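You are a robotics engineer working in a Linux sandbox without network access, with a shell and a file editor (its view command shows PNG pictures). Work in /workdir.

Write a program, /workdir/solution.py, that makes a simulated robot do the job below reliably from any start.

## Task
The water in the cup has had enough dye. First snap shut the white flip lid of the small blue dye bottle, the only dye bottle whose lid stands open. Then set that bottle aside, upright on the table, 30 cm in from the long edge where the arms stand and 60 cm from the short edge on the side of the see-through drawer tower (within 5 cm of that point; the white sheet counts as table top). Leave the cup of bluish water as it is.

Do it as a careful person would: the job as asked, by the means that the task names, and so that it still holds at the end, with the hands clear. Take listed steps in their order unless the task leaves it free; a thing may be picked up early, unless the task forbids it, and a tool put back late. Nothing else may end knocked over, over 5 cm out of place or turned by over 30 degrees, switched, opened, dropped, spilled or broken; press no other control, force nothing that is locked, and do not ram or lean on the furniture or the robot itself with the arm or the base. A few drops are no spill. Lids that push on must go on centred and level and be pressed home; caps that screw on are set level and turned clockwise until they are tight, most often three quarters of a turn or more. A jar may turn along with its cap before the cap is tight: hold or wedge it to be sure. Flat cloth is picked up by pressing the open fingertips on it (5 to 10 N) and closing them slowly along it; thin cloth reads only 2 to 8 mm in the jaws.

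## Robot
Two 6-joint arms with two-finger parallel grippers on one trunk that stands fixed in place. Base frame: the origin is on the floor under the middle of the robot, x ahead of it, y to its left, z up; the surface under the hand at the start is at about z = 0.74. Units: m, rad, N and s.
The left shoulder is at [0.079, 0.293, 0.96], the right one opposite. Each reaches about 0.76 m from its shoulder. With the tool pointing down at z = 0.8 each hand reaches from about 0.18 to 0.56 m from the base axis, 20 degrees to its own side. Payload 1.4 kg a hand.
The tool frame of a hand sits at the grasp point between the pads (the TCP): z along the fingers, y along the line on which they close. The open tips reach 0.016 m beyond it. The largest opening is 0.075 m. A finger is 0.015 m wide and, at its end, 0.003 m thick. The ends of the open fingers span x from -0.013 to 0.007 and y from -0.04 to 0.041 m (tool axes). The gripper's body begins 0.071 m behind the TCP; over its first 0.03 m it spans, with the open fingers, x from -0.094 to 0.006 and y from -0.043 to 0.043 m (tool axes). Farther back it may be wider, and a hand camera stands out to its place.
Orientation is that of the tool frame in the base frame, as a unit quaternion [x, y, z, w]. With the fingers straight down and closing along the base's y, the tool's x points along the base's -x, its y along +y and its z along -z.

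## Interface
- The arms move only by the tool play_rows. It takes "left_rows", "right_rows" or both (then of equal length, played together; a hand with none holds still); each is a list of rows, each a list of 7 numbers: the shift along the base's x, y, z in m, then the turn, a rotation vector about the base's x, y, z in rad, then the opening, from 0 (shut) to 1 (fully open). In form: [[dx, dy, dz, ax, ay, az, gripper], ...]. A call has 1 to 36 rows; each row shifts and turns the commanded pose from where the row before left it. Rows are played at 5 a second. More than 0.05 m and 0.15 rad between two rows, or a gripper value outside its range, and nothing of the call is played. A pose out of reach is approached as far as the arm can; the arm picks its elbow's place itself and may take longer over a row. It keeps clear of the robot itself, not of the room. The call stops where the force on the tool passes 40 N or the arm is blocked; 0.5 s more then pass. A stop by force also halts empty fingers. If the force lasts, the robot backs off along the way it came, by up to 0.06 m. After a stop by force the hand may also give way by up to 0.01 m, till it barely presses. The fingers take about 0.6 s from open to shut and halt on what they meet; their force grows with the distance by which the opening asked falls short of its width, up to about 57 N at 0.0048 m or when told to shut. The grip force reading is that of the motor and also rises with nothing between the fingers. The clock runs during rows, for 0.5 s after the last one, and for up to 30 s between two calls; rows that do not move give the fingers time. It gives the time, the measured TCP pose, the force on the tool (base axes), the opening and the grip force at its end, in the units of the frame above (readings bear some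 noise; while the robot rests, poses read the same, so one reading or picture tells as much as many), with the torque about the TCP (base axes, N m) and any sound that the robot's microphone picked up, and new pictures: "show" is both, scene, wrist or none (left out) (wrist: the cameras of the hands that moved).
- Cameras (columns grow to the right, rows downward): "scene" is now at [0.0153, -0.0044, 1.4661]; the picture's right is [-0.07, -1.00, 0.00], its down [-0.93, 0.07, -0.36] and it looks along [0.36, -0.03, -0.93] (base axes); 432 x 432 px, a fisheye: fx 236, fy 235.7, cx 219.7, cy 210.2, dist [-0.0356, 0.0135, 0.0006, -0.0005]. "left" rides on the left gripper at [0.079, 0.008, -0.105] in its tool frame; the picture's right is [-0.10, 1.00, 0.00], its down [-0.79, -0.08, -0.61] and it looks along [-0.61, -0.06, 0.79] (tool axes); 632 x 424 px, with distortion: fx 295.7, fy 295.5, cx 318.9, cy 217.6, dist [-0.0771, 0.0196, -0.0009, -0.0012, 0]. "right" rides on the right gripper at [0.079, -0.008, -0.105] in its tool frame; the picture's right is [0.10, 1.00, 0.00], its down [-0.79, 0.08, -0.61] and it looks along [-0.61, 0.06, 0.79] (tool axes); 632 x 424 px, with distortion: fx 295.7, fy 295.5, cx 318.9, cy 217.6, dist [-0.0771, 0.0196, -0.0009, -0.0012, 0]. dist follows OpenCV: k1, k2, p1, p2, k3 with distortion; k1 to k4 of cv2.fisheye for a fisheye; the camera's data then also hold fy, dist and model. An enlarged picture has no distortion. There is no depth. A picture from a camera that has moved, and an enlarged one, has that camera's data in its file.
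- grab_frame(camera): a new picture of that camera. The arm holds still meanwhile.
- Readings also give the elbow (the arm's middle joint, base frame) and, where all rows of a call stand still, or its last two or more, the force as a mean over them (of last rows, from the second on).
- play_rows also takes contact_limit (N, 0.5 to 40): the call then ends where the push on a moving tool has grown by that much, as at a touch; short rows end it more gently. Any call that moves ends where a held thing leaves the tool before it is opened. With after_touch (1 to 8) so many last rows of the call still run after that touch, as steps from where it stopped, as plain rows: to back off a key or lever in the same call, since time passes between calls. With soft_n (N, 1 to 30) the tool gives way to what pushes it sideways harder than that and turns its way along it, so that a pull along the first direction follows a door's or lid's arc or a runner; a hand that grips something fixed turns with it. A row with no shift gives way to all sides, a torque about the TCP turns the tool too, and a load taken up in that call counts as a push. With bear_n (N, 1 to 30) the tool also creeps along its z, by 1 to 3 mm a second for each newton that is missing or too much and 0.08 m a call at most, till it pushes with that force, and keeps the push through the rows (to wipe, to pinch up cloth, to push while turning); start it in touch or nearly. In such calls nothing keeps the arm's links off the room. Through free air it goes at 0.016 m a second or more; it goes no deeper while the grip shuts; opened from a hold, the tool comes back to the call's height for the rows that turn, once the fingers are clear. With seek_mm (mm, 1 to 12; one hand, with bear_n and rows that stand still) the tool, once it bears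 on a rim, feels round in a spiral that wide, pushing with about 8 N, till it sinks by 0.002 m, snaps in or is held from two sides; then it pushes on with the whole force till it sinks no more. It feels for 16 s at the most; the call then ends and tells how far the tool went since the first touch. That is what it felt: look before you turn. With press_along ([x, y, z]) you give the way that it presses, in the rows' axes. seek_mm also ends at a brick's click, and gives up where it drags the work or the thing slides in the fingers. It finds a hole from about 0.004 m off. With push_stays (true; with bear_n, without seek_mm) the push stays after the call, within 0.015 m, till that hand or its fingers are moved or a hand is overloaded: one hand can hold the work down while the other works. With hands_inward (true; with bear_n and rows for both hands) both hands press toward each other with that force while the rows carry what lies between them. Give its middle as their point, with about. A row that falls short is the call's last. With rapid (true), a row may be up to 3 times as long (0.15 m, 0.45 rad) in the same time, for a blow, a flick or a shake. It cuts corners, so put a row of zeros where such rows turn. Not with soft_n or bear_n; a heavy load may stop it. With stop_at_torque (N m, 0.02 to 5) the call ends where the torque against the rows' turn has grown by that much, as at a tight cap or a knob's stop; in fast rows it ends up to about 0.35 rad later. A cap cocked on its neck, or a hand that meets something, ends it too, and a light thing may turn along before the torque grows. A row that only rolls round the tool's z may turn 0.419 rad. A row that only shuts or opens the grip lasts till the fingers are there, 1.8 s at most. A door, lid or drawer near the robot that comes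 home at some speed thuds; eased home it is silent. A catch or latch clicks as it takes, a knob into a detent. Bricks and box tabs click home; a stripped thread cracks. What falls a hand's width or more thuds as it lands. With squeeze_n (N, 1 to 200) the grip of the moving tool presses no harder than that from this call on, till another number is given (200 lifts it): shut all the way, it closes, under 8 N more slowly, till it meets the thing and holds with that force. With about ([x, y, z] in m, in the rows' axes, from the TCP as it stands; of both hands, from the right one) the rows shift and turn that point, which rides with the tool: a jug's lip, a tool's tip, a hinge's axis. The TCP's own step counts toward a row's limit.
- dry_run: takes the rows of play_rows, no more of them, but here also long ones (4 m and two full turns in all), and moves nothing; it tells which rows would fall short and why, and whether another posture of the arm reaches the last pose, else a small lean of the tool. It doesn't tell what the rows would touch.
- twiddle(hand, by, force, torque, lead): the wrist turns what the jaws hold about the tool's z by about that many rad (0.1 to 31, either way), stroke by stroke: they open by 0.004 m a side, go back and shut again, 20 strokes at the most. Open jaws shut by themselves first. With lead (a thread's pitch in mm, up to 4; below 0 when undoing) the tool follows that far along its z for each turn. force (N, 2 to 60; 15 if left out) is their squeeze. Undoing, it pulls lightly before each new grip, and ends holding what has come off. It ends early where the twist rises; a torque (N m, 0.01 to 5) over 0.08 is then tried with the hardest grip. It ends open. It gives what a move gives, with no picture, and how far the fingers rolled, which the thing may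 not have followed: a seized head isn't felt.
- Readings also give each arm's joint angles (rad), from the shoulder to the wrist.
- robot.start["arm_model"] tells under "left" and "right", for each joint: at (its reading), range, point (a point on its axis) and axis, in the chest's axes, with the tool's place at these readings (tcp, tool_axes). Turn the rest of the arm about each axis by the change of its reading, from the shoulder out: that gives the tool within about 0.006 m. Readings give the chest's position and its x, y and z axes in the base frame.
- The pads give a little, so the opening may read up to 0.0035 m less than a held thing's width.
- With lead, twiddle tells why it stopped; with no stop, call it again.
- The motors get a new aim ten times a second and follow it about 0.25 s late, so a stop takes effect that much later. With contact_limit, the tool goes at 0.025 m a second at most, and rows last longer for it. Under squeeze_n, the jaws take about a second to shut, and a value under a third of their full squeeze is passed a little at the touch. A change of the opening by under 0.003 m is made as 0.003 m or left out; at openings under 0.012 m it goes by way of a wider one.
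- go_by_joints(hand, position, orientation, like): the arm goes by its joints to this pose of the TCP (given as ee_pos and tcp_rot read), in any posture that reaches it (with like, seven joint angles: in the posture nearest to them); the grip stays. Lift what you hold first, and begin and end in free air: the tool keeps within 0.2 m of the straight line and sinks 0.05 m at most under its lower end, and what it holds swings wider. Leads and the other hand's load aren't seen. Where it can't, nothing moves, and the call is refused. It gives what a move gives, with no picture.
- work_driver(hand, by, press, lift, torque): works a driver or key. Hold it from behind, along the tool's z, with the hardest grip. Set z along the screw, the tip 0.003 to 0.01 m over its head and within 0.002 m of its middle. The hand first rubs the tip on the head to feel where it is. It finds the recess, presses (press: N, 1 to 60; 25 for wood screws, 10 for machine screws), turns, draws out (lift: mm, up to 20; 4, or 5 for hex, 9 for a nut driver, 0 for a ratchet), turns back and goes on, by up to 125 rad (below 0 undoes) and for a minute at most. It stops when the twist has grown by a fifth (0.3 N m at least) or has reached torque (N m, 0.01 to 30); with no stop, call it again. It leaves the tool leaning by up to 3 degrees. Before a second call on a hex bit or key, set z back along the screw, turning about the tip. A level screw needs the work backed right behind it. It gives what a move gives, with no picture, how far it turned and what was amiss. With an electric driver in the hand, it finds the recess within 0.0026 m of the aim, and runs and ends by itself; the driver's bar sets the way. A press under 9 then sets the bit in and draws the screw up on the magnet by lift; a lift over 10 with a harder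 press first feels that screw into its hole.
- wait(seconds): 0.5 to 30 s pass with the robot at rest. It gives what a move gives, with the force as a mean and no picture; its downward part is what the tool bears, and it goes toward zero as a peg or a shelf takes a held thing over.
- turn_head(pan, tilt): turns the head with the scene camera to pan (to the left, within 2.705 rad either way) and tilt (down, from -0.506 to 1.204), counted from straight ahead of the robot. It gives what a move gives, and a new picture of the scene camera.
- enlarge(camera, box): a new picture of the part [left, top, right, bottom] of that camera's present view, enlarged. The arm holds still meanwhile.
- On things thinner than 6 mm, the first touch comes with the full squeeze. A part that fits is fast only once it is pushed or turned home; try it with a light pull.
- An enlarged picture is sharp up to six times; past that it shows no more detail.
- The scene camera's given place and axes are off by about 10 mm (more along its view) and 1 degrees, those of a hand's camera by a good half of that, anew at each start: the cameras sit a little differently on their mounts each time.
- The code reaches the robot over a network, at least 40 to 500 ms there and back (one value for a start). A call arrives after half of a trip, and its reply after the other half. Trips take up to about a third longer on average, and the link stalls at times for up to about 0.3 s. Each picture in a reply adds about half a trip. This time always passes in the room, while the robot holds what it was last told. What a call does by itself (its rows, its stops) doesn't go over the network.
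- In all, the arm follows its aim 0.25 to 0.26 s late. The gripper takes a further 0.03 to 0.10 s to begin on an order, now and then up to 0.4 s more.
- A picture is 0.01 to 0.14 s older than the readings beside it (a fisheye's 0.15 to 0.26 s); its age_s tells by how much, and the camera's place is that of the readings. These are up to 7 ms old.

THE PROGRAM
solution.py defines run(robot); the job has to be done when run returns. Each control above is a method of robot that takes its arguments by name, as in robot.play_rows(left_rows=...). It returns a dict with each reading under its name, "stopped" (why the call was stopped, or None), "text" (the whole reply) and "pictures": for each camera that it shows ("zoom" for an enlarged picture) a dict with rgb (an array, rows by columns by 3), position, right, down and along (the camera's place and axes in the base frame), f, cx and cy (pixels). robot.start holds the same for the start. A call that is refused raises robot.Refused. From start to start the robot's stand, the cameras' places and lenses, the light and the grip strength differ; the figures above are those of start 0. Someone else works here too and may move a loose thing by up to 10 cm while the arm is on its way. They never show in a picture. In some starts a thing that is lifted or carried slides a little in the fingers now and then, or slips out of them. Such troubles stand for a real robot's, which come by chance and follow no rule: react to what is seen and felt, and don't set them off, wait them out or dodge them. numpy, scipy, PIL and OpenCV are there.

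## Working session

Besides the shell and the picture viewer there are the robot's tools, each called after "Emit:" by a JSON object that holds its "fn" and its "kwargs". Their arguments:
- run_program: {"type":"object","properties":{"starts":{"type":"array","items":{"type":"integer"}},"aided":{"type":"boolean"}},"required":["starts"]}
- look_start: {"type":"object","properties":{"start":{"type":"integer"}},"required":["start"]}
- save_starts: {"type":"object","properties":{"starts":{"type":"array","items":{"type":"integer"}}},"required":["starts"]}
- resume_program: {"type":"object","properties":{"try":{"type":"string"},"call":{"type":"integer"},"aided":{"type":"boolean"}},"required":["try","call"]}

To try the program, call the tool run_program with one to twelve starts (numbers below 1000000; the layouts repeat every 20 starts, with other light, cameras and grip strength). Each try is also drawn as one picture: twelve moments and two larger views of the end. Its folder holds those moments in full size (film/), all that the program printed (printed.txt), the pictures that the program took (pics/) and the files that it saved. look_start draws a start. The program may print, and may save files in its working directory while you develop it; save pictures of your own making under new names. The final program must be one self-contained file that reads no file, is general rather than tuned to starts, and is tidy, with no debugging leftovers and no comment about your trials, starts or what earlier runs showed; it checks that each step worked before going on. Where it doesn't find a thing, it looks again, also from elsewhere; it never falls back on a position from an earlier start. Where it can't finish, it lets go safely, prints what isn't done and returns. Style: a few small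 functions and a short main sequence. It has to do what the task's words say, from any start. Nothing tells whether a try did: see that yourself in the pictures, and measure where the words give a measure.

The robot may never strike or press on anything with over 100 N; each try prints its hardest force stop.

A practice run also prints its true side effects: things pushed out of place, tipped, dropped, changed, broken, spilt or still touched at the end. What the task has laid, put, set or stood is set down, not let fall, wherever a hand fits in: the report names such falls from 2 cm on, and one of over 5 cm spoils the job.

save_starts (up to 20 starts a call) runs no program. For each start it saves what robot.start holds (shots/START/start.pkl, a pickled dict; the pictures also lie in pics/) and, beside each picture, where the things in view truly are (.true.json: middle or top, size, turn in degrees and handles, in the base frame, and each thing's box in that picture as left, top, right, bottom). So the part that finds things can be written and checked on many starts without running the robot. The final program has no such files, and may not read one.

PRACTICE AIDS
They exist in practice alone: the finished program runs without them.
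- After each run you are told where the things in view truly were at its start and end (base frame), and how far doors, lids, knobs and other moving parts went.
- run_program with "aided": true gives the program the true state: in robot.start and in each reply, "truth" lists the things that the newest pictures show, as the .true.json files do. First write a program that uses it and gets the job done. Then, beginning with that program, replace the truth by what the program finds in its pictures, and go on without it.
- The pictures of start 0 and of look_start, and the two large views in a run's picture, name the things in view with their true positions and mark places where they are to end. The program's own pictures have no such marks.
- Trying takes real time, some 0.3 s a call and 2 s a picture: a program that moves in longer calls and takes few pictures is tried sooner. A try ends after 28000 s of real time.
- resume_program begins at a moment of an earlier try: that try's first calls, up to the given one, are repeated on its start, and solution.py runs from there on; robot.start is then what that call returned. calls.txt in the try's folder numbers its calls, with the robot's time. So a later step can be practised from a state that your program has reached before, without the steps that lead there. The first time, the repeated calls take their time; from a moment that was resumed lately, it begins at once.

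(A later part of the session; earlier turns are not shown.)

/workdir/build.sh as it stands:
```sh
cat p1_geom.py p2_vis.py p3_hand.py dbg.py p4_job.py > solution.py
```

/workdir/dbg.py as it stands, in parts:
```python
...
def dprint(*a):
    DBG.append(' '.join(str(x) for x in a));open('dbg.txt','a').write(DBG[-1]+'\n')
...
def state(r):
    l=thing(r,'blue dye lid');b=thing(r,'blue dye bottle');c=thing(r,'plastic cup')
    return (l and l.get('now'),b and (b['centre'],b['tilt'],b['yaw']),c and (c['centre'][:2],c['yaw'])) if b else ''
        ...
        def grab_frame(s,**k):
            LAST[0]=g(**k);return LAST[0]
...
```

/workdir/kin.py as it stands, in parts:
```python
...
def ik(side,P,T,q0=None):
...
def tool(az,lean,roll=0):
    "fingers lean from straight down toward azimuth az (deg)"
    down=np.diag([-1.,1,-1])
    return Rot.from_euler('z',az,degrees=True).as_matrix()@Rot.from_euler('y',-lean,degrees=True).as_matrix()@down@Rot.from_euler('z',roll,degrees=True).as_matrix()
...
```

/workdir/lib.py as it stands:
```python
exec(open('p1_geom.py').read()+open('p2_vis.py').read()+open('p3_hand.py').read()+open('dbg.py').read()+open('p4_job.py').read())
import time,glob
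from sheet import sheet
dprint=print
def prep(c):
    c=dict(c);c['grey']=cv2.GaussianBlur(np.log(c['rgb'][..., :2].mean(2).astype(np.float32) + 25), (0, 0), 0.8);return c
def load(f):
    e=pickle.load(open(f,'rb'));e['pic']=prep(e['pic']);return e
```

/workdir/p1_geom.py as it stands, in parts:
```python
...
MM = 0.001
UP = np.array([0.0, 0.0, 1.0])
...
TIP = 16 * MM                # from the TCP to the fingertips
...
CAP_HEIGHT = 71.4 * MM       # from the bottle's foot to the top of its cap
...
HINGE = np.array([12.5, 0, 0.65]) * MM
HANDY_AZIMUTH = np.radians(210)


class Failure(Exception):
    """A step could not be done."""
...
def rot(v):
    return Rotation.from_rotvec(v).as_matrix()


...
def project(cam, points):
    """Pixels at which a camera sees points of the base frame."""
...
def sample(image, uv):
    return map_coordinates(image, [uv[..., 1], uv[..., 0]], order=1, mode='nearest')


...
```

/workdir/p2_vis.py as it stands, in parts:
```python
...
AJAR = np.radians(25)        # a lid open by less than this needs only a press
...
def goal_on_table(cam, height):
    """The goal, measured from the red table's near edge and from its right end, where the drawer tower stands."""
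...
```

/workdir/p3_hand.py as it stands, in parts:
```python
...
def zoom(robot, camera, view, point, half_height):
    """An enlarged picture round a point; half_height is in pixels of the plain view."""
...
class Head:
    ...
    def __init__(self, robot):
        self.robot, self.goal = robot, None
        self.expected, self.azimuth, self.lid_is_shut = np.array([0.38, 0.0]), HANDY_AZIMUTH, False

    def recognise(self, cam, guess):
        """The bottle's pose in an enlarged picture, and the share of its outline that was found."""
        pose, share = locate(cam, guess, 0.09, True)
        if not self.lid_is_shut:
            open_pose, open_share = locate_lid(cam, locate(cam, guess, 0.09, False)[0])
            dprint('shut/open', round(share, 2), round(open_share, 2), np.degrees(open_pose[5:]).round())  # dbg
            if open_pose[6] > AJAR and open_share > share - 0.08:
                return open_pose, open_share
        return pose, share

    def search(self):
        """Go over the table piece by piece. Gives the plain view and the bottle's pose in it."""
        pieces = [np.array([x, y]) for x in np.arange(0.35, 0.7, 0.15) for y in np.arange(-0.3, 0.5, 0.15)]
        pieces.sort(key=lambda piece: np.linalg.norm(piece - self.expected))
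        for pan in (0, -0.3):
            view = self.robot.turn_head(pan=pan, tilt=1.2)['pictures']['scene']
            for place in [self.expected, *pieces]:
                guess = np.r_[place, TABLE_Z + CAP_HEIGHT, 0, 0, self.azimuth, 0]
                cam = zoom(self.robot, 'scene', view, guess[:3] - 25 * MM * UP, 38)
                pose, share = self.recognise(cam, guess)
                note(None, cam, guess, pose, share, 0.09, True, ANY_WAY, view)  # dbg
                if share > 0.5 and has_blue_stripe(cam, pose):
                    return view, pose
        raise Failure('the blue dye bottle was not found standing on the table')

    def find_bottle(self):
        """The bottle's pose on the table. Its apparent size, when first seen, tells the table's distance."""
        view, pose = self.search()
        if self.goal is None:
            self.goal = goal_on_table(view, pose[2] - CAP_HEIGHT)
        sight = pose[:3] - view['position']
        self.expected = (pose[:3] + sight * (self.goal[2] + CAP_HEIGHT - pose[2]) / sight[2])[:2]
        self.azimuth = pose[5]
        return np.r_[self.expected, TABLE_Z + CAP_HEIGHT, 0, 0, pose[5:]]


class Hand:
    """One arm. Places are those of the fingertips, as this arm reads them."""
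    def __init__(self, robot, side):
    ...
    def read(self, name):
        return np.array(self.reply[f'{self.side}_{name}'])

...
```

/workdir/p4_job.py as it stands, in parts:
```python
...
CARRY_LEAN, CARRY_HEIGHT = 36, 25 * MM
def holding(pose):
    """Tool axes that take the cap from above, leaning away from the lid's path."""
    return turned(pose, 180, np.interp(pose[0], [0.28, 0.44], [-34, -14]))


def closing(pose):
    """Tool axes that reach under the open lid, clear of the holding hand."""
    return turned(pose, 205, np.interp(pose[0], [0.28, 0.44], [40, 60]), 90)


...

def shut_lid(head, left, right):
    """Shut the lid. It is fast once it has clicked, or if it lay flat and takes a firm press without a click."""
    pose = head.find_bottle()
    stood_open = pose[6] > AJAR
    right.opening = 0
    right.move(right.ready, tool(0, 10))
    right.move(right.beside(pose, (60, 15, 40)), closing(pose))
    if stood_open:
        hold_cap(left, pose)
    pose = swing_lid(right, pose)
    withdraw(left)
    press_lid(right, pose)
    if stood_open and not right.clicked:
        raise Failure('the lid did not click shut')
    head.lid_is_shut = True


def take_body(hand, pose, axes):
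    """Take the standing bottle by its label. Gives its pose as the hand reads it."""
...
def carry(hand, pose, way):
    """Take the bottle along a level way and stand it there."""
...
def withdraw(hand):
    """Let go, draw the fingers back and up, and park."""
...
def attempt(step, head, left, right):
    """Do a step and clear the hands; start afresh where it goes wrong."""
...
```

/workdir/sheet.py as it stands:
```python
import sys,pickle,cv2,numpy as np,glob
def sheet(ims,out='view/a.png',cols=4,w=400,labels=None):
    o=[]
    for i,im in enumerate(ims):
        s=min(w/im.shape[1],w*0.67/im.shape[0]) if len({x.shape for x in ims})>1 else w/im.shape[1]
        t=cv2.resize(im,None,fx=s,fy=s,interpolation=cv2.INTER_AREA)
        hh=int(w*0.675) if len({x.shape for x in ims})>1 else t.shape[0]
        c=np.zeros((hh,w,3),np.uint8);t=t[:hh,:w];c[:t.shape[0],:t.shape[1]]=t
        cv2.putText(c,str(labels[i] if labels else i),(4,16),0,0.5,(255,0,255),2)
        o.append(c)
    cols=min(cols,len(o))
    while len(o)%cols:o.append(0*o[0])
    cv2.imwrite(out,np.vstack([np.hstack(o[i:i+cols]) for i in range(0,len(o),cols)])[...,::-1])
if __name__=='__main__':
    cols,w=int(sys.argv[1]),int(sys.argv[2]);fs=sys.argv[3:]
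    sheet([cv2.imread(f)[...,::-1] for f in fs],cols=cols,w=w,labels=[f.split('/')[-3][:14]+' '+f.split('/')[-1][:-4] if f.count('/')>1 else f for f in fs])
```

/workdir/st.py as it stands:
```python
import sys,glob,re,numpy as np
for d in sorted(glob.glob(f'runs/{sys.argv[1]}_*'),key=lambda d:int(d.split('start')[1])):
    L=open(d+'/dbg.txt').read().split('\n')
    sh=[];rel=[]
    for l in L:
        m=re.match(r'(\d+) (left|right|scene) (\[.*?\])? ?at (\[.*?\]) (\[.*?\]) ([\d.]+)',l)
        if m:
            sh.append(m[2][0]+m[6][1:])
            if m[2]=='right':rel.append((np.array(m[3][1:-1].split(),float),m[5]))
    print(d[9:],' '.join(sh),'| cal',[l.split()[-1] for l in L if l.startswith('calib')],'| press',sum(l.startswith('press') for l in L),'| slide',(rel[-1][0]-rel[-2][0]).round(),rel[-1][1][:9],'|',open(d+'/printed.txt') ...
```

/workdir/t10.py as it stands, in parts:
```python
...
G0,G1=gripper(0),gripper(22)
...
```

View /workdir/runs/020_start21/film.png

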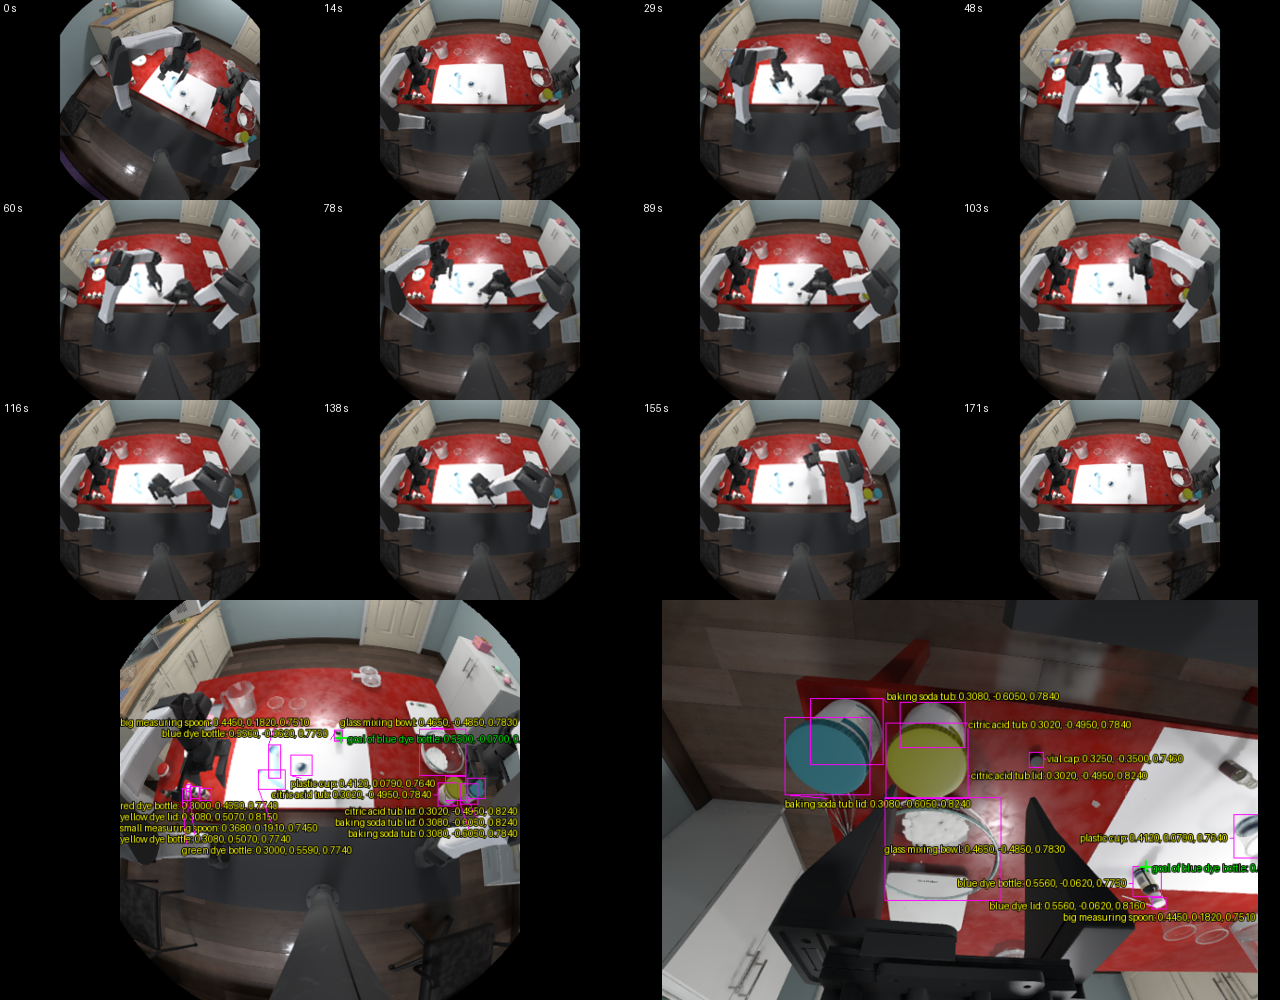

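```bash
cd /workdir && head -8 runs/020_start20/dbg.txt | cut -c1-150; python3 sheet.py 3 400 runs/020_start20/fit000.jpg runs/020_start20/fit003.jpg runs/020_start20/fit011.jpg runs/020_start29/fit002.jpg runs/020_start29/fit003.jpg runs/020_start22/fit011.jpg
```

```text
calib left [-4.   5.2 -0.2] 0.63
calib right [ 3.  -3.2  8.2] 0.56
shut/open 0.36 0.59 [208. 140.]
0 scene  at [331.  69. 788.] [ -1.   1. 208. 140.] 0.59 
blueness [ 0.11 -0.07]
table 0.77 0.44 0.5 0.252 -0.629
1 left [-42.9 -86.1  41.2] at [323.  54. 809.] [ -1.  -3. 209. 149.] 0.7 
2 left [-4.5 -1.5 26.2] at [319.  51. 808.] [ -1.  -3. 210. 149.] 0.56 
```

View /workdir/view/a.png

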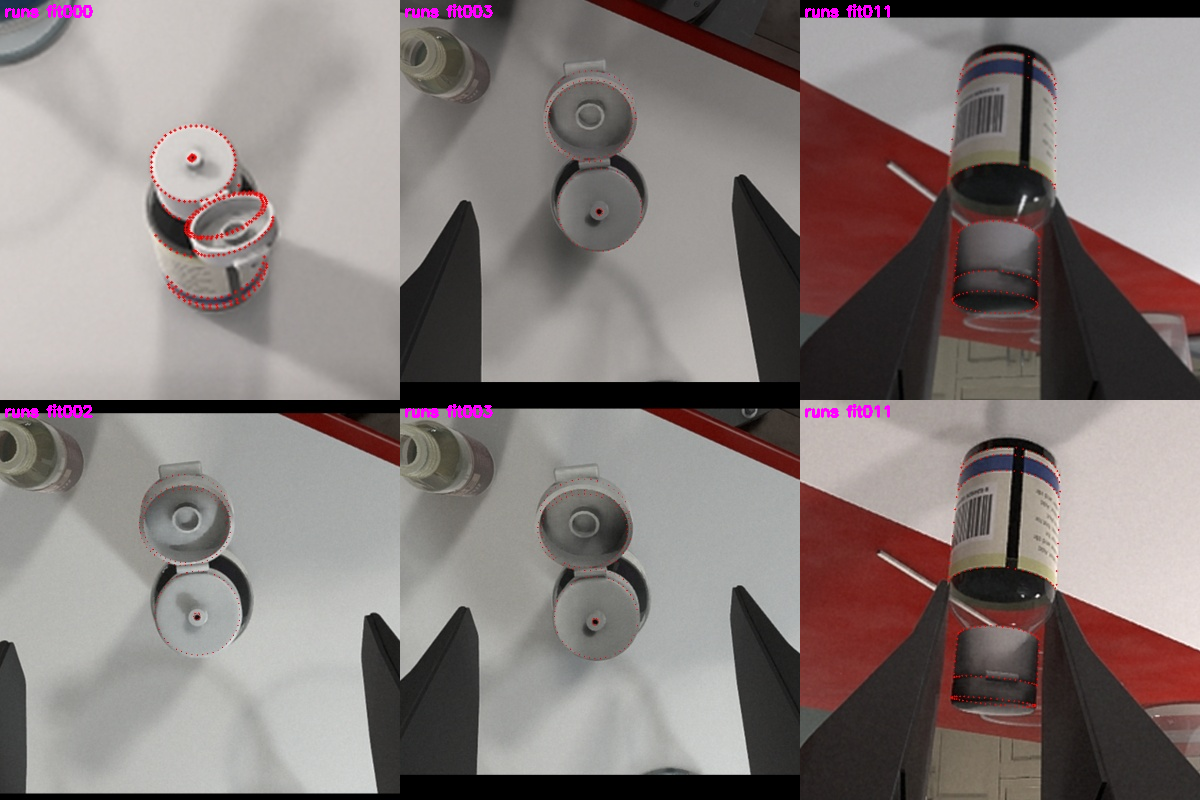

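```bash
cd /workdir && python3 st.py 019; for s in 11 16; do echo == $s; grep -n -B3 -A4 'left the tool' runs/018_start$s/dbg.txt | cut -c1-200; done; grep -n 'CARRY\|def carry' -A0 old/p4_018.py; sed -n '/^def carry/,/^def set_aside/p' old/p4_018.py; cat runs/019_start11/dbg.txt | sed -n '15,30p' | cut -c1-170
```

```text
start11 s.66 l.72 l.47 l.42 r.72 r.64 r.59 s.72 r.73 r.73 r.66 r.67 s.74 | cal ['0.61', '0.57'] | press 1 | slide [-1. -0. -1.] [ -2.  -2 | 
start13 s.64 l.67 l.48 l.56 r.69 r.61 r.6 s.69 r.69 r.68 r.63 r.67 s.68 | cal ['0.69', '0.61'] | press 2 | slide [-2. -3. -0.] [  2.   2 | 
start16 s.65 l.66 l.46 l.42 r.68 r.62 r.59 s.69 r.63 r.65 r.71 r.8 s.67 | cal ['0.69', '0.6'] | press 1 | slide [-2. -1. 20.] [  1.  -1 | 
start17 s.68 l.79 l.41 l.46 r.7 r.62 r.61 s.76 r.68 r.67 r.59 r.68 s.75 | cal ['0.61', '0.59'] | press 0 | slide [-5. -4.  2.] [ -2.   1 | 
start18 s.65 l.68 l.36 l.35 l.36 r.68 r.62 r.59 s.67 r.65 r.65 r.69 r.66 r.65 s.74 | cal ['0.69', '0.6'] | press 3 | slide [ 2. -1. -1.] [  1.   1 | 
start19 s.68 l.67 l.37 l.36 r.68 r.62 r.59 s.73 r.65 r.66 r.58 r.69 s.68 | cal ['0.64', '0.6'] | press 1 | slide [-6. -1.  0.] [ -0.   1 | 
== 11
== 16
28-14 right [29.2  2.4  1.3] at [374.  73. 822.] [  2.  -1. 210.   3.] 0.61 (-0.0, ([0.373, 0.063, 0.775], 0, 118.0), ([0.46, 0.13], 147.0))
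29-15 right [ -7.3  -1.  -47.1] at [370.  69. 822.] [  3.  -2. 210.  -2.] 0.67 (-0.0, ([0.373, 0.063, 0.775], 0, 118.0), ([0.46, 0.13], 147.0))
30-16 right [-10.6  -1.8 -45.8] at [370.  69. 822.] [  3.  -2. 210.  -2.] 0.69 (-0.0, ([0.374, 0.062, 0.775], 0, 117.0), ([0.46, 0.13], 147.0))
31:  >> right 185.5 {'stopped in row 15 (right hand)': 'the held thing left the tool; the commanded pose is now the measured one'} stopped in row 15 (right hand): the held thing left the tool; the com
32-shut/open [(np.float32(0.72), array([210.,  -3.])), (np.float32(0.49), array([184., 177.]))]
33-17 scene  at [524.   4. 795.] [  1.   1. 210.  -3.] 0.72 
34-blueness [ 0.23 -0.05]
35-table 0.75 0.36 -2.0 0.288 -0.59
4:CARRY_LEAN, CARRY_HEIGHT = 36, 20 * MM
--
101:def carry(hand, pose, way):
--
104:    axes = tool(np.degrees(np.arctan2(middle[1] + 0.3, middle[0] - 0.06)), CARRY_LEAN)
--
108:    hand.settle(start + CARRY_HEIGHT * UP, within=3 * MM)
109:    hand.settle(start + CARRY_HEIGHT * UP + way, step=12 * MM, within=3 * MM)
def carry(hand, pose, way):
    """Take the bottle along a level way and stand it there."""
    middle = pose[:3] + way / 2
    axes = tool(np.degrees(np.arctan2(middle[1] + 0.3, middle[0] - 0.06)), CARRY_LEAN)
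    pose = take_body(hand, pose, axes)
    held = hand.look(pose)
    start = hand.tip
    hand.settle(start + CARRY_HEIGHT * UP, within=3 * MM)
    hand.settle(start + CARRY_HEIGHT * UP + way, step=12 * MM, within=3 * MM)
    held[:3] += hand.tip - start
    held = hand.look(held, 25 * MM)
    floor = hand.tip[2] - (held[2] - pose[2])
    hand.move(np.r_[hand.aim[0][:2], floor + 4 * MM], step=4 * MM)
    for _ in range(8):
        before = hand.tip[2]
        hand.move(hand.aim[0] - 2.5 * MM * UP)
        dprint('  step', ((hand.tip[2] - floor) * 1000).round(1), hand.read('contact_force'))  # dbg
        if hand.tip[2] < floor + (3 * MM if before - hand.tip[2] < 0.8 * MM else -2 * MM):
            break
    dprint('down', ((hand.tip[2] - floor) * 1000).round(1), ((hand.aim[0] - hand.tip) * 1000).round(1))  # dbg


def set_aside(robot, left, right, near):
shut/open [(np.float32(0.72), array([210.,  -4.])), (np.float32(0.49), array([189., 173.]))]
7 scene  at [377.  56. 797.] [ -1.   1. 210.  -4.] 0.72 
blueness [ 0.04 -0.16]
way [228. -94.   0.]
8 right [72.9 15.3 53.4] at [377.  65. 820.] [ -1.  -3. 210.  -2.] 0.73 (-0.0, ([0.374, 0.061, 0.775], 0, 123.0), ([0.462, 0.129], 109.0))
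9 right [35.2  2.7  1.9] at [378.  69. 817.] [ -2.  -2. 210.   3.] 0.73 (-0.0, ([0.374, 0.061, 0.775], 0, 123.0), ([0.462, 0.129], 109.0))
10 right [ -7.4  -1.1 -48.4] at [375.  69. 817.] [ -2.  -2. 210.   4.] 0.66 (-0.0, ([0.374, 0.061, 0.775], 0, 123.0), ([0.462, 0.129], 109.0))
11 right [ -8.4  -1.2 -49.5] at [601. -25. 843.] [ -2.  -2. 210.   2.] 0.67 (-0.0, ([0.601, -0.031, 0.802], 1, 118.0), ([0.462, 0.129], 109.0))
  step 6.5 [-0.1  0.8  2.3]
  step 2.7 [-0.9 -0.3  1.2]
  step -0.7 [-2.3 -1.5  2.6]
  step -1.2 [-3.3 -1.   0.8]
shut/open [(np.float32(0.74), array([210.,  -3.])), (np.float32(0.74), array([276.,   2.]))]
12 scene  at [606. -37. 800.] [ -1.   1. 210.  -3.] 0.74 
blueness [ 0.17 -0.16]
way [-5. -1.  0.]grep: runs/018_start11/dbg.txt: No such file or directory
```

```bash
cd /workdir && grep -l 'left the tool' runs/*/dbg.txt; for f in $(grep -l 'left the tool' runs/*/dbg.txt); do echo == $f; grep -A6 'left the tool' $f | cut -c1-200; done; grep -h '>>' runs/*/dbg.txt | grep -v click | cut -c1-200 | head -20
```

```text
runs/015_start11/dbg.txt
runs/018_start16/dbg.txt
== runs/015_start11/dbg.txt
  >> right 129.8 {'stopped in row 4 (right hand)': 'the held thing left the tool; the commanded pose is now the measured one'} stopped in row 4 (right hand): the held thing left the tool; the commande
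  >> right 135.9 {'right hand out of reach, approached as far as the arm can': 'row 8 (row 8: joint 4 at its end (1 is at the shoulder); short by 0.005 m and 0.052 rad)'} None
shut/open [(np.float32(0.2), array([210.,   9.])), (np.float32(0.19), array([172.,  54.]))]
12 scene  at [680.   5. 758.] [  1.   3. 210.   9.] 0.2 
shut/open [(np.float32(0.18), array([210.,  24.])), (np.float32(0.41), array([161., 135.]))]
13 scene  at [625.  -5. 820.] [  1.   3. 161. 135.] 0.41 
shut/open [(np.float32(0.69), array([210.,   1.])), (np.float32(0.51), array([183., 173.]))]
== runs/018_start16/dbg.txt
  >> right 185.5 {'stopped in row 15 (right hand)': 'the held thing left the tool; the commanded pose is now the measured one'} stopped in row 15 (right hand): the held thing left the tool; the comman
shut/open [(np.float32(0.72), array([210.,  -3.])), (np.float32(0.49), array([184., 177.]))]
17 scene  at [524.   4. 795.] [  1.   1. 210.  -3.] 0.72 
blueness [ 0.23 -0.05]
table 0.75 0.36 -2.0 0.288 -0.59
way [ 64. -15.  -0.]
18 right [85.1  4.  52.3] at [531.  12. 817.] [  0.   1. 210.  10.] 0.64 (0.0, ([0.521, -0.001, 0.775], 0, 102.0), ([0.46, 0.13], 147.0))
  >> right 43.9 {'right hand out of reach, approached as far as the arm can': "row 3 (row 3: the arm would meet the robot's body; short by 0.008 m and 0.0 rad)", 'stops so far': '1, the hardest at 40 
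  >> right 45.5 {'stops so far': '1, the hardest at 40 N'} None
  >> right 48.1 {'stops so far': '1, the hardest at 40 N'} None
  >> right 49.7 {'stops so far': '1, the hardest at 40 N'} None
  >> right 55.1 {'stops so far': '1, the hardest at 40 N'} None
  >> left 56.7 {'stops so far': '1, the hardest at 40 N'} None
  >> left 59.1 {'stops so far': '1, the hardest at 40 N'} None
  >> left 60.9 {'stops so far': '1, the hardest at 40 N'} None
  >> left 63.3 {'stops so far': '1, the hardest at 40 N'} None
  >> left 70.5 {'stops so far': '1, the hardest at 40 N'} None
  >> left 75.2 {'stops so far': '1, the hardest at 40 N'} None
  >> left 76.4 {'stops so far': '1, the hardest at 40 N'} None
  >> left 77.6 {'stops so far': '1, the hardest at 40 N'} None
  >> left 80.9 {'stops so far': '1, the hardest at 40 N'} None
  >> left 82.1 {'stops so far': '1, the hardest at 40 N'} None
  >> left 83.3 {'stops so far': '1, the hardest at 40 N'} None
  >> left 84.5 {'stops so far': '1, the hardest at 40 N'} None
  >> left 85.7 {'stops so far': '1, the hardest at 40 N'} None
  >> left 92.1 {'stops so far': '1, the hardest at 40 N'} None
  >> right 97.3 {'stops so far': '1, the hardest at 40 N'} None
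```

```bash
cd /workdir && cat e1.py | head -60; ls runs | sed 's/_start.*//' | uniq | tr '\n' ' '; grep -l -i 'dry' runs/*/calls.txt; python3 - <<'EOF'
import pickle
for s in range(20):
    d=pickle.load(open(f'/workdir/shots/{s}/start.pkl','rb'));print(s,d['left_ee_pos'],d['right_ee_pos'],d.get('head pan, tilt'))
EOF
```

```text
def dry(robot, hand, poses):
    rows=[];old=hand.aim
    for tip,axes in poses:
        shift=tip-old[0]-TIP*(axes[:,2]-old[1][:,2])
        rows.append([*shift.tolist(),*rotvec(axes@old[1].T).tolist(),hand.opening]);old=tip,axes
    r=robot.dry_run(**{hand.side+'_rows':rows})
    return r
def run(robot):
    left, right = Hand(robot, 'left'), Hand(robot, 'right')
    left.park()
    right.opening=0
    right.move(np.array([0.36,-0.04,0.93]),tool(30,20,0))
    out=[]
    for x in (0.27,0.30,0.325,0.35):
        for y in (-0.06,0.01,0.06,0.13):
            pose=np.array([x,y,0.812,0,0,np.radians(208),2.6])
            for roll in (-90,90):
                for g in (-20,-5,10,25,40):
                    for lean in (36,44,52):
                        T=turned(pose,180+g,lean,roll)
                        P=[(np.array([0.40,0.04,0.9]),T)]+[(right.beside(pose,o),T) for o in ((-4,0,16),(24,0,-2),(47,0,-6),(55,0,5))]
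                        r=dry(robot,right,P)
                        out.append((x,y,roll,g,lean,r['text']))
    pickle.dump(out,open('map.pkl','wb'))
002 003 004 005 006 007 008 009 010 011 012 013 014 015 016 017 018 019 020 runs/003_start0/calls.txt
runs/016_start1/calls.txt
0 [0.3596, 0.1642, 0.9497] [0.2633, -0.066, 0.9791] [-0.072, 1.201]
1 [0.3163, 0.1054, 0.9498] [0.3124, -0.1137, 0.9962] [0.307, 1.201]
2 [0.3447, 0.1914, 0.949] [0.3151, -0.1065, 0.9778] [0.25, 0.958]
3 [0.355, 0.176, 0.9494] [0.3083, -0.1257, 1.003] [0.15, 1.201]
4 [0.3184, 0.1036, 0.9495] [0.3048, -0.132, 0.9915] [0.651, 1.107]
5 [0.2767, 0.188, 1.0169] [0.2663, -0.0596, 0.9754] [0.264, 0.682]
6 [0.3167, 0.1006, 0.9497] [0.3483, -0.1842, 0.9489] [0.405, 1.096]
7 [0.2825, 0.18, 1.008] [0.3266, -0.0712, 0.949] [0.166, 1.201]
8 [0.3022, 0.1404, 0.9989] [0.3151, -0.1133, 0.9745] [-0.248, 1.201]
9 [0.2915, 0.1623, 0.9869] [0.3151, -0.1082, 0.9491] [-0.04, 0.991]
10 [0.3454, 0.1916, 0.9493] [0.2521, -0.1046, 1.0138] [0.346, 1.187]
11 [0.3001, 0.1473, 0.9895] [0.3262, -0.072, 0.9494] [0.667, 1.141]
12 [0.3433, 0.1919, 0.9488] [0.3246, -0.0808, 0.9492] [0.714, 0.785]
13 [0.2853, 0.1739, 1.0183] [0.3258, -0.0758, 0.9493] [-0.026, 1.201]
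14 [0.3421, 0.1982, 0.9487] [0.326, -0.0721, 0.949] [0.408, 1.201]
15 [0.3337, 0.2129, 0.9488] [0.3156, -0.1079, 0.9886] [-0.044, 1.201]
16 [0.3615, 0.1562, 0.9497] [0.3094, -0.1222, 0.9948] [0.354, 0.688]
17 [0.2988, 0.1518, 0.9704] [0.3624, -0.1535, 0.949] [0.422, 1.201]
18 [0.3453, 0.1898, 0.9493] [0.3106, -0.1188, 0.9986] [0.164, 1.19]
19 [0.3489, 0.182, 0.949] [0.3189, -0.0934, 0.9493] [0.417, 1.115]
```

```bash
cd /workdir && python3 - <<'EOF'
import pickle,glob
o=pickle.load(open(glob.glob('runs/016_start1/map.pkl')[0],'rb'))
seen=set()
for r in o:
    k=r[-1][:25]
    if k not in seen: seen.add(k);print(r)
EOF
cat kin.py | head -70; cat t12.py | head -40
```

```text
(0.27, -0.06, -90, -20, 36, "right hand would fall short: row 3, 4, 5 (row 3: the arm would meet the robot's body; short by 0.005 m and 0.0 rad; no clear posture reaches the last pose from here; it does with the tool turned by [-0.035, 0.262, 0.0] rad about the base axes)")
(0.27, -0.06, 90, 25, 36, 'every row is in reach')
import numpy as np, pickle
from scipy.spatial.transform import Rotation as Rot
from scipy.optimize import least_squares
D=pickle.load(open('/workdir/shots/0/start.pkl','rb'))
M=D['arm_model']
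CH=np.array([0,0,0.96])
def fk(side,q,full=False):
    m=M[side]
    R=np.eye(3);t=np.zeros(3);pts=[]
    for i in range(7):
        a=np.array(m['axis'][i]);p=np.array(m['point'][i])
        pts.append(R@p+t+CH)
        if np.linalg.norm(a)<0.1: continue
        Ri=Rot.from_rotvec(a/np.linalg.norm(a)*(q[i]-m['at'][i])).as_matrix()
        t=t+R@(p-Ri@p);R=R@Ri
    P=R@np.array(m['tcp'])+t+CH
    T=R@np.array(m['tool_axes']).T
    return (P,T,pts) if full else (P,T)
def ik(side,P,T,q0=None):
    m=M[side];rg=np.array(m['range']);idx=[0,1,3,4,5,6]
    q0=np.array(m['at'] if q0 is None else q0)
    def f(x):
        q=np.zeros(7);q[idx]=x
        p,t=fk(side,q)
        return np.r_[p-P,0.2*Rot.from_matrix(t@T.T).as_rotvec()]
    s=least_squares(f,np.clip(q0[idx],rg[idx,0]+1e-3,rg[idx,1]-1e-3),bounds=(rg[idx,0],rg[idx,1]))
    q=np.zeros(7);q[idx]=s.x
    return q,np.linalg.norm(s.fun)
def tool(az,lean,roll=0):
    "fingers lean from straight down toward azimuth az (deg)"
    down=np.diag([-1.,1,-1])
    return Rot.from_euler('z',az,degrees=True).as_matrix()@Rot.from_euler('y',-lean,degrees=True).as_matrix()@down@Rot.from_euler('z',roll,degrees=True).as_matrix()
if __name__=='__main__':
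    np.set_printoptions(precision=2,suppress=True)
    for side,sy in(('left',.3),('right',-.3)):
      for P in ([.322,.06,.775],[.372,.06,.775],[.55,-.02,.775],[.6,-.02,.775],[.55,-.07,.775]):
        az=np.degrees(np.arctan2(P[1]-sy,P[0]-.06))
        print(side,P,round(az),[(l,round(ik(side,np.array(P),tool(az,l))[1],3),round(ik(side,np.array(P),tool(az,l))[0][3],2)) for l in (0,15,30,45,60)])
import kin,numpy as np
from scipy.spatial import cKDTree
exec(open('lib.py').read())
src=open('t10.py').read();exec(src[src.index('def box'):src.index('for hl in')])
print(np.degrees(np.array(kin.M['right']['range'])).round())
for hl,lean in((-22,52),(-24,48),(-12,60),(-4,68)):
  H=cKDTree(G1@tool(180,hl).T+[0,0,-9])
  for g,roll in((25,90),(15,90),(35,90),(6,-90)):
        T=tool(180+g,lean,roll);d=[];dn=[]
        for p in((47,0,-6),(20,0,15),(10,0,16),(-4,0,16),(-4,0,24)):
            Q=G0@T.T+p;far=G0[:,2]<-25
            d.append(int(H.query(Q[far])[0].min()));dn.append(int(H.query(Q[~far])[0].min()))
        low=(G0@T.T+(47,0,-6))
        vial=rot(-UP*np.radians(208))@[-20,-66,0]
        near=np.hypot(*(low[:,:2]-vial[:2]).T)<25
        print(hl,lean,g,roll,'far',d,'near',dn,'lowest',low[:,2].min().round(),'over vial',low[near,2].min().round() if near.any() else None)
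# holder reach
for hl in(-26,-22,-16,-10,-4):
    print('holder',hl)
    for y in(-0.09,-0.04,0.01,0.06,0.11,0.16):
        o=[]
        for x in np.arange(0.27,0.48,0.025):
            pose=np.array([x,y,0.812,0,0,np.radians(208),2.6]);T=turned(pose,180,hl);ok=[]
            for p in((-25,-75,35),(0,0,28),(0,0,-9)):
                q,e=kin.ik('left',pose[:3]+rot(UP*pose[5])@np.array(p)*MM-TIP*T[:,2],T);ok.append('.' if e<1e-3 else 'x')
            o.append(''.join(ok)+f'{np.degrees(q[4]):4.0f}')
        print('  ',y,' '.join(o))
```

```bash
cd /workdir && cat > t20.py <<'EOF'
import kin,numpy as np
from scipy.spatial import cKDTree
exec(open('lib.py').read())
src=open('t10.py').read();exec(src[src.index('def box'):src.index('for hl in')])
for hl,lean in((-34,40),(-29,45),(-22.5,51.5),(-14,60),(-10,63),(-6,66),(-2,70)):
  H=cKDTree(G1@tool(180,hl).T+[0,0,-9])
  T=tool(205,lean,90);d=[];dn=[]
  for p in((47,0,-6),(20,0,15),(10,0,16),(3,0,16)):
      Q=G0@T.T+p;far=G0[:,2]<-25
      d.append(int(H.query(Q[far])[0].min()));dn.append(int(H.query(Q[~far])[0].min()))
  low=(G0@T.T+(47,0,-6))
  print(hl,lean,'far',d,'near',dn,'lowest',low[:,2].min().round())
xs=np.arange(0.26,0.49,0.02)
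print('      ',' '.join(f'{x:7.2f}' for x in xs))
for y in np.arange(-0.10,0.18,0.03):
    o=[]
    for x in xs:
        pose=np.array([x,y,0.812,0,0,np.radians(208),2.6]);ok=[]
        for side,T,ps in(('left',holding(pose),((-25,-75,35),(0,0,28),(0,0,-9))),('right',closing(pose),((60,15,40),(47,0,-6),(3,0,16)))):
            for p in ps:
                q,e=kin.ik(side,pose[:3]+rot(UP*pose[5])@np.array(p)*MM-TIP*T[:,2],T);ok.append('.' if e<1e-3 else 'x')
            ok.append('|')
        o.append(''.join(ok[:-1]))
    print(f'{y:6.2f}',' '.join(o))
EOF
python3 t20.py
```

```text
-34 40 far [49, 27, 21, 18] near [39, 23, 16, 11] lowest -8.0
-29 45 far [50, 26, 21, 17] near [39, 22, 15, 9] lowest -8.0
-22.5 51.5 far [52, 24, 20, 17] near [39, 21, 12, 6] lowest -8.0
-14 60 far [50, 22, 18, 14] near [39, 18, 9, 3] lowest -15.0
-10 63 far [46, 19, 17, 12] near [39, 17, 8, 2] lowest -20.0
-6 66 far [42, 17, 15, 10] near [39, 15, 6, 0] lowest -25.0
-2 70 far [40, 16, 14, 9] near [39, 14, 4, 0] lowest -31.0
          0.26    0.28    0.30    0.32    0.34    0.36    0.38    0.40    0.42    0.44    0.46    0.48
 -0.10 ...|... ...|... ...|... ...|... .x.|... .xx|... .xx|... .xx|... xxx|... xxx|... xxx|... xxx|...
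 -0.07 ...|... ...|... ...|... ...|... ...|... .x.|... .xx|... .xx|... .xx|... xxx|... xxx|... xxx|...
 -0.04 ...|... ...|... ...|... ...|... ...|... ...|... .x.|... .xx|... .xx|... .xx|... xxx|... xxx|...
 -0.01 ...|... ...|... ...|... ...|... ...|... ...|... ...|... ...|... .x.|... .xx|... xxx|... xxx|...
  0.02 ...|... ...|... ...|... ...|... ...|... ...|... ...|... ...|... ...|... .x.|... .xx|... xxx|...
  0.05 ...|... ...|... ...|... ...|... ...|... ...|... ...|... ...|... ...|... ...|... .xx|... xxx|...
  0.08 ...|... ...|... ...|... ...|... ...|... ...|... ...|... ...|... ...|... ...|... .x.|... .xx|...
  0.11 ...|... ...|... ...|... ...|... ...|... ...|... ...|... ...|... ...|... ...|... ...|... .xx|...
  0.14 ...|... ...|... ...|... ...|... ...|... ...|... ...|... ...|... ...|... ...|... ...|... .x.|...
  0.17 ...|... ...|... ...|... ...|... ...|... ...|... ...|... ...|... ...|... ...|... ...|... .x.|...
```

```bash
cd /workdir && cp solution.py old/solution_020.py && python3 - <<'EOF'
p=open('p1_geom.py').read()
p=p.replace("HANDY_AZIMUTH = np.radians(210)\n","HANDY_AZIMUTH = np.radians(210)\nSHOULDER = {'left': np.array([0.06, 0.3]), 'right': np.array([0.06, -0.3])}\nHOLDING_REACH = 0.445        # from the left shoulder, with the fingers leaning back\n")
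open('p1_geom.py','w').write(p)
p=open('p2_vis.py').read()
p=p.rstrip('\n')+'''


def clear_way(cam, foot, reach):
    """A short way over bare table from the bottle's foot to a spot within reach of the left shoulder."""
    clutter = cv2.GaussianBlur(np.hypot(*np.gradient(np.log(cam['rgb'].mean(2) + 25))), (0, 0), 6)
    steps = np.arange(-0.15, 0.15, 5 * MM)
    ways = np.stack(np.meshgrid(steps, steps, 0), -1).reshape(-1, 3)
    ways = ways[np.linalg.norm((foot + ways)[:, :2] - SHOULDER['left'], axis=1) < reach]
    if not len(ways):
        raise Failure('the bottle stands too far off')
    passed = sample(clutter, project(cam, foot + 15 * MM * UP + np.linspace(0.4, 1, 7)[:, None, None] * ways))
    return ways[np.argmin(passed.mean(0) + passed[-1] + 0.2 * np.linalg.norm(ways, axis=1))]


'''
open('p2_vis.py','w').write(p)
p=open('p3_hand.py').read()
p=p.replace("self.robot, self.goal = robot, None","self.robot, self.view, self.goal = robot, None, None")
p=p.replace('''piece by piece. Gives the plain view and the bottle's pose in it."""''','''piece by piece. Gives the bottle's pose as it appears."""''')
p=p.replace("            view = self.robot.turn_head(","            self.view = self.robot.turn_head(")
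p=p.replace("zoom(self.robot, 'scene', view,","zoom(self.robot, 'scene', self.view,").replace("ANY_WAY, view)  # dbg","ANY_WAY, self.view)  # dbg")
p=p.replace("return view, pose","return pose").replace("view, pose = self.search()","pose = self.search()")
p=p.replace("goal_on_table(view,","goal_on_table(self.view,").replace("sight = pose[:3] - view['position']","sight = pose[:3] - self.view['position']")
open('p3_hand.py','w').write(p)
p=open('p4_job.py').read()
p=p.replace('''def shut_lid(head, left, right):''','''def bring_within_reach(head, hand):
    """The bottle's pose, after fetching it nearer if it stands where the left hand cannot steady it."""
    pose = head.find_bottle()
    if pose[6] > AJAR and np.linalg.norm(pose[:2] - SHOULDER['left']) > HOLDING_REACH:
        way = clear_way(head.view, np.r_[pose[:2], head.goal[2]], HOLDING_REACH - 25 * MM)
        dprint('fetch', (way * 1000).round())  # dbg
        carry(hand, pose, way)
        withdraw(hand)
        head.expected = pose[:2] + way[:2]
        pose = head.find_bottle()
    return pose


def shut_lid(head, left, right):''')
p=p.replace('''    pose = head.find_bottle()
    stood_open''','''    pose = bring_within_reach(head, right)
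    stood_open''')
p=p.replace('''    middle = pose[:3] + way / 2
    pose = take_body(hand, pose, tool(np.degrees(np.arctan2(middle[1] + 0.3, middle[0] - 0.06)), CARRY_LEAN))''','''    ahead, leftward = (pose[:3] + way / 2)[:2] - SHOULDER[hand.side]
    pose = take_body(hand, pose, tool(np.degrees(np.arctan2(leftward, ahead)), CARRY_LEAN))''')
p=p.replace('''Hand(robot, 'right')
    if not''','''Hand(robot, 'right')
    prelude(*team)  # dbg
    if not''')
open('p4_job.py','w').write(p)
p=open('dbg.py').read()
p+='''
MOVES={0.3447:(90,-40),0.2767:(50,-80),0.2825:(0,90),0.3163:(70,-65),0.3596:(-45,70),0.3022:(75,-5),0.3184:(-45,40),0.2915:(-45,30)}
PRELUDE=False
def prelude(head,left,right):
    m=MOVES.get(round(float(head.robot.start['left_ee_pos'][0]),4)) if PRELUDE else None
    if m is None: return
    attempt(calibrate,head,left,right)
    pose=head.find_bottle()
    carry(right,pose,np.r_[m,0]*MM);withdraw(right)
    head.__init__(head.robot)
    dprint('PRELUDE done',m,state(head.robot.grab_frame(camera='scene')))


'''
open('dbg.py','w').write(p)
EOF
sh build.sh; cat > t21.py <<'EOF'
exec(open('lib.py').read())
ims=[]
for s,b in((22,(0.372,0.06)),(21,(0.322,0.01)),(30,(0.372,0.06))):
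    e=load(f'runs/020_start{s}/look000.pkl');v=e['view'];h=e['pose'][2]-CAP_HEIGHT;b=e['pose'][:2]
    im=cv2.resize(v['rgb'],None,fx=4,fy=4,interpolation=cv2.INTER_CUBIC)
    for m in((90,-40),(50,-80),(28,-95),(100,0),(70,-65)):
        foot=np.r_[b+np.array(m)*MM,h]
        w=clear_way(v,foot,0.42);print(s,m,round(np.linalg.norm(foot[:2]-SHOULDER['left']),3),(w*1000).round())
        a,c=(project(v,np.array([foot,foot+w]))*4).astype(int)
        cv2.arrowedLine(im,tuple(a.tolist()),tuple(c.tolist()),(255,0,0),1)
    u,w=(project(v,np.r_[b,h])*4).astype(int)
    cv2.imwrite(f'view/c{s}.png',im[w-230:w+170,u-200:u+200,::-1])
EOF
python3 t21.py; python3 sheet.py 3 400 view/c22.png view/c21.png view/c30.png
```

```text
22 (90, -40) 0.497 [-85. 130.   0.]
22 (50, -80) 0.489 [-35. 145.   0.]
22 (28, -95) 0.483 [-40. 145.   0.]
22 (100, 0) 0.485 [-105.   85.    0.]
22 (70, -65) 0.495 [-60. 145.   0.]
21 (90, -40) 0.477 [-30.  55.   0.]
21 (50, -80) 0.479 [10. 95.  0.]
21 (28, -95) 0.477 [ 30. 105.   0.]
21 (100, 0) 0.459 [-40.  15.   0.]
21 (70, -65) 0.481 [-10.  80.   0.]
30 (90, -40) 0.5 [-85. 125.   0.]
30 (50, -80) 0.492 [-40. 145.   0.]
30 (28, -95) 0.485 [-40. 145.   0.]
30 (100, 0) 0.488 [-105.   80.    0.]
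30 (70, -65) 0.498 [-60. 145.   0.]
```

View /workdir/view/a.png

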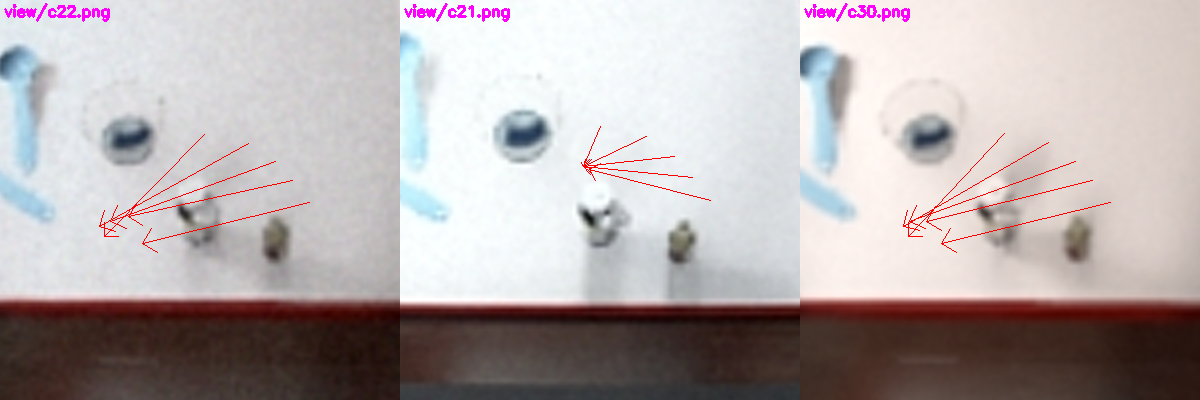

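```bash
cd /workdir && sed -i 's/^PRELUDE=False/PRELUDE=True/' dbg.py && sed -i 's/+ 25))), (0, 0), 6)/+ 25))), (0, 0), 7)/' p2_vis.py && sh build.sh && grep -n 'PRELUDE=' solution.py
```

```text
504:PRELUDE=True
```

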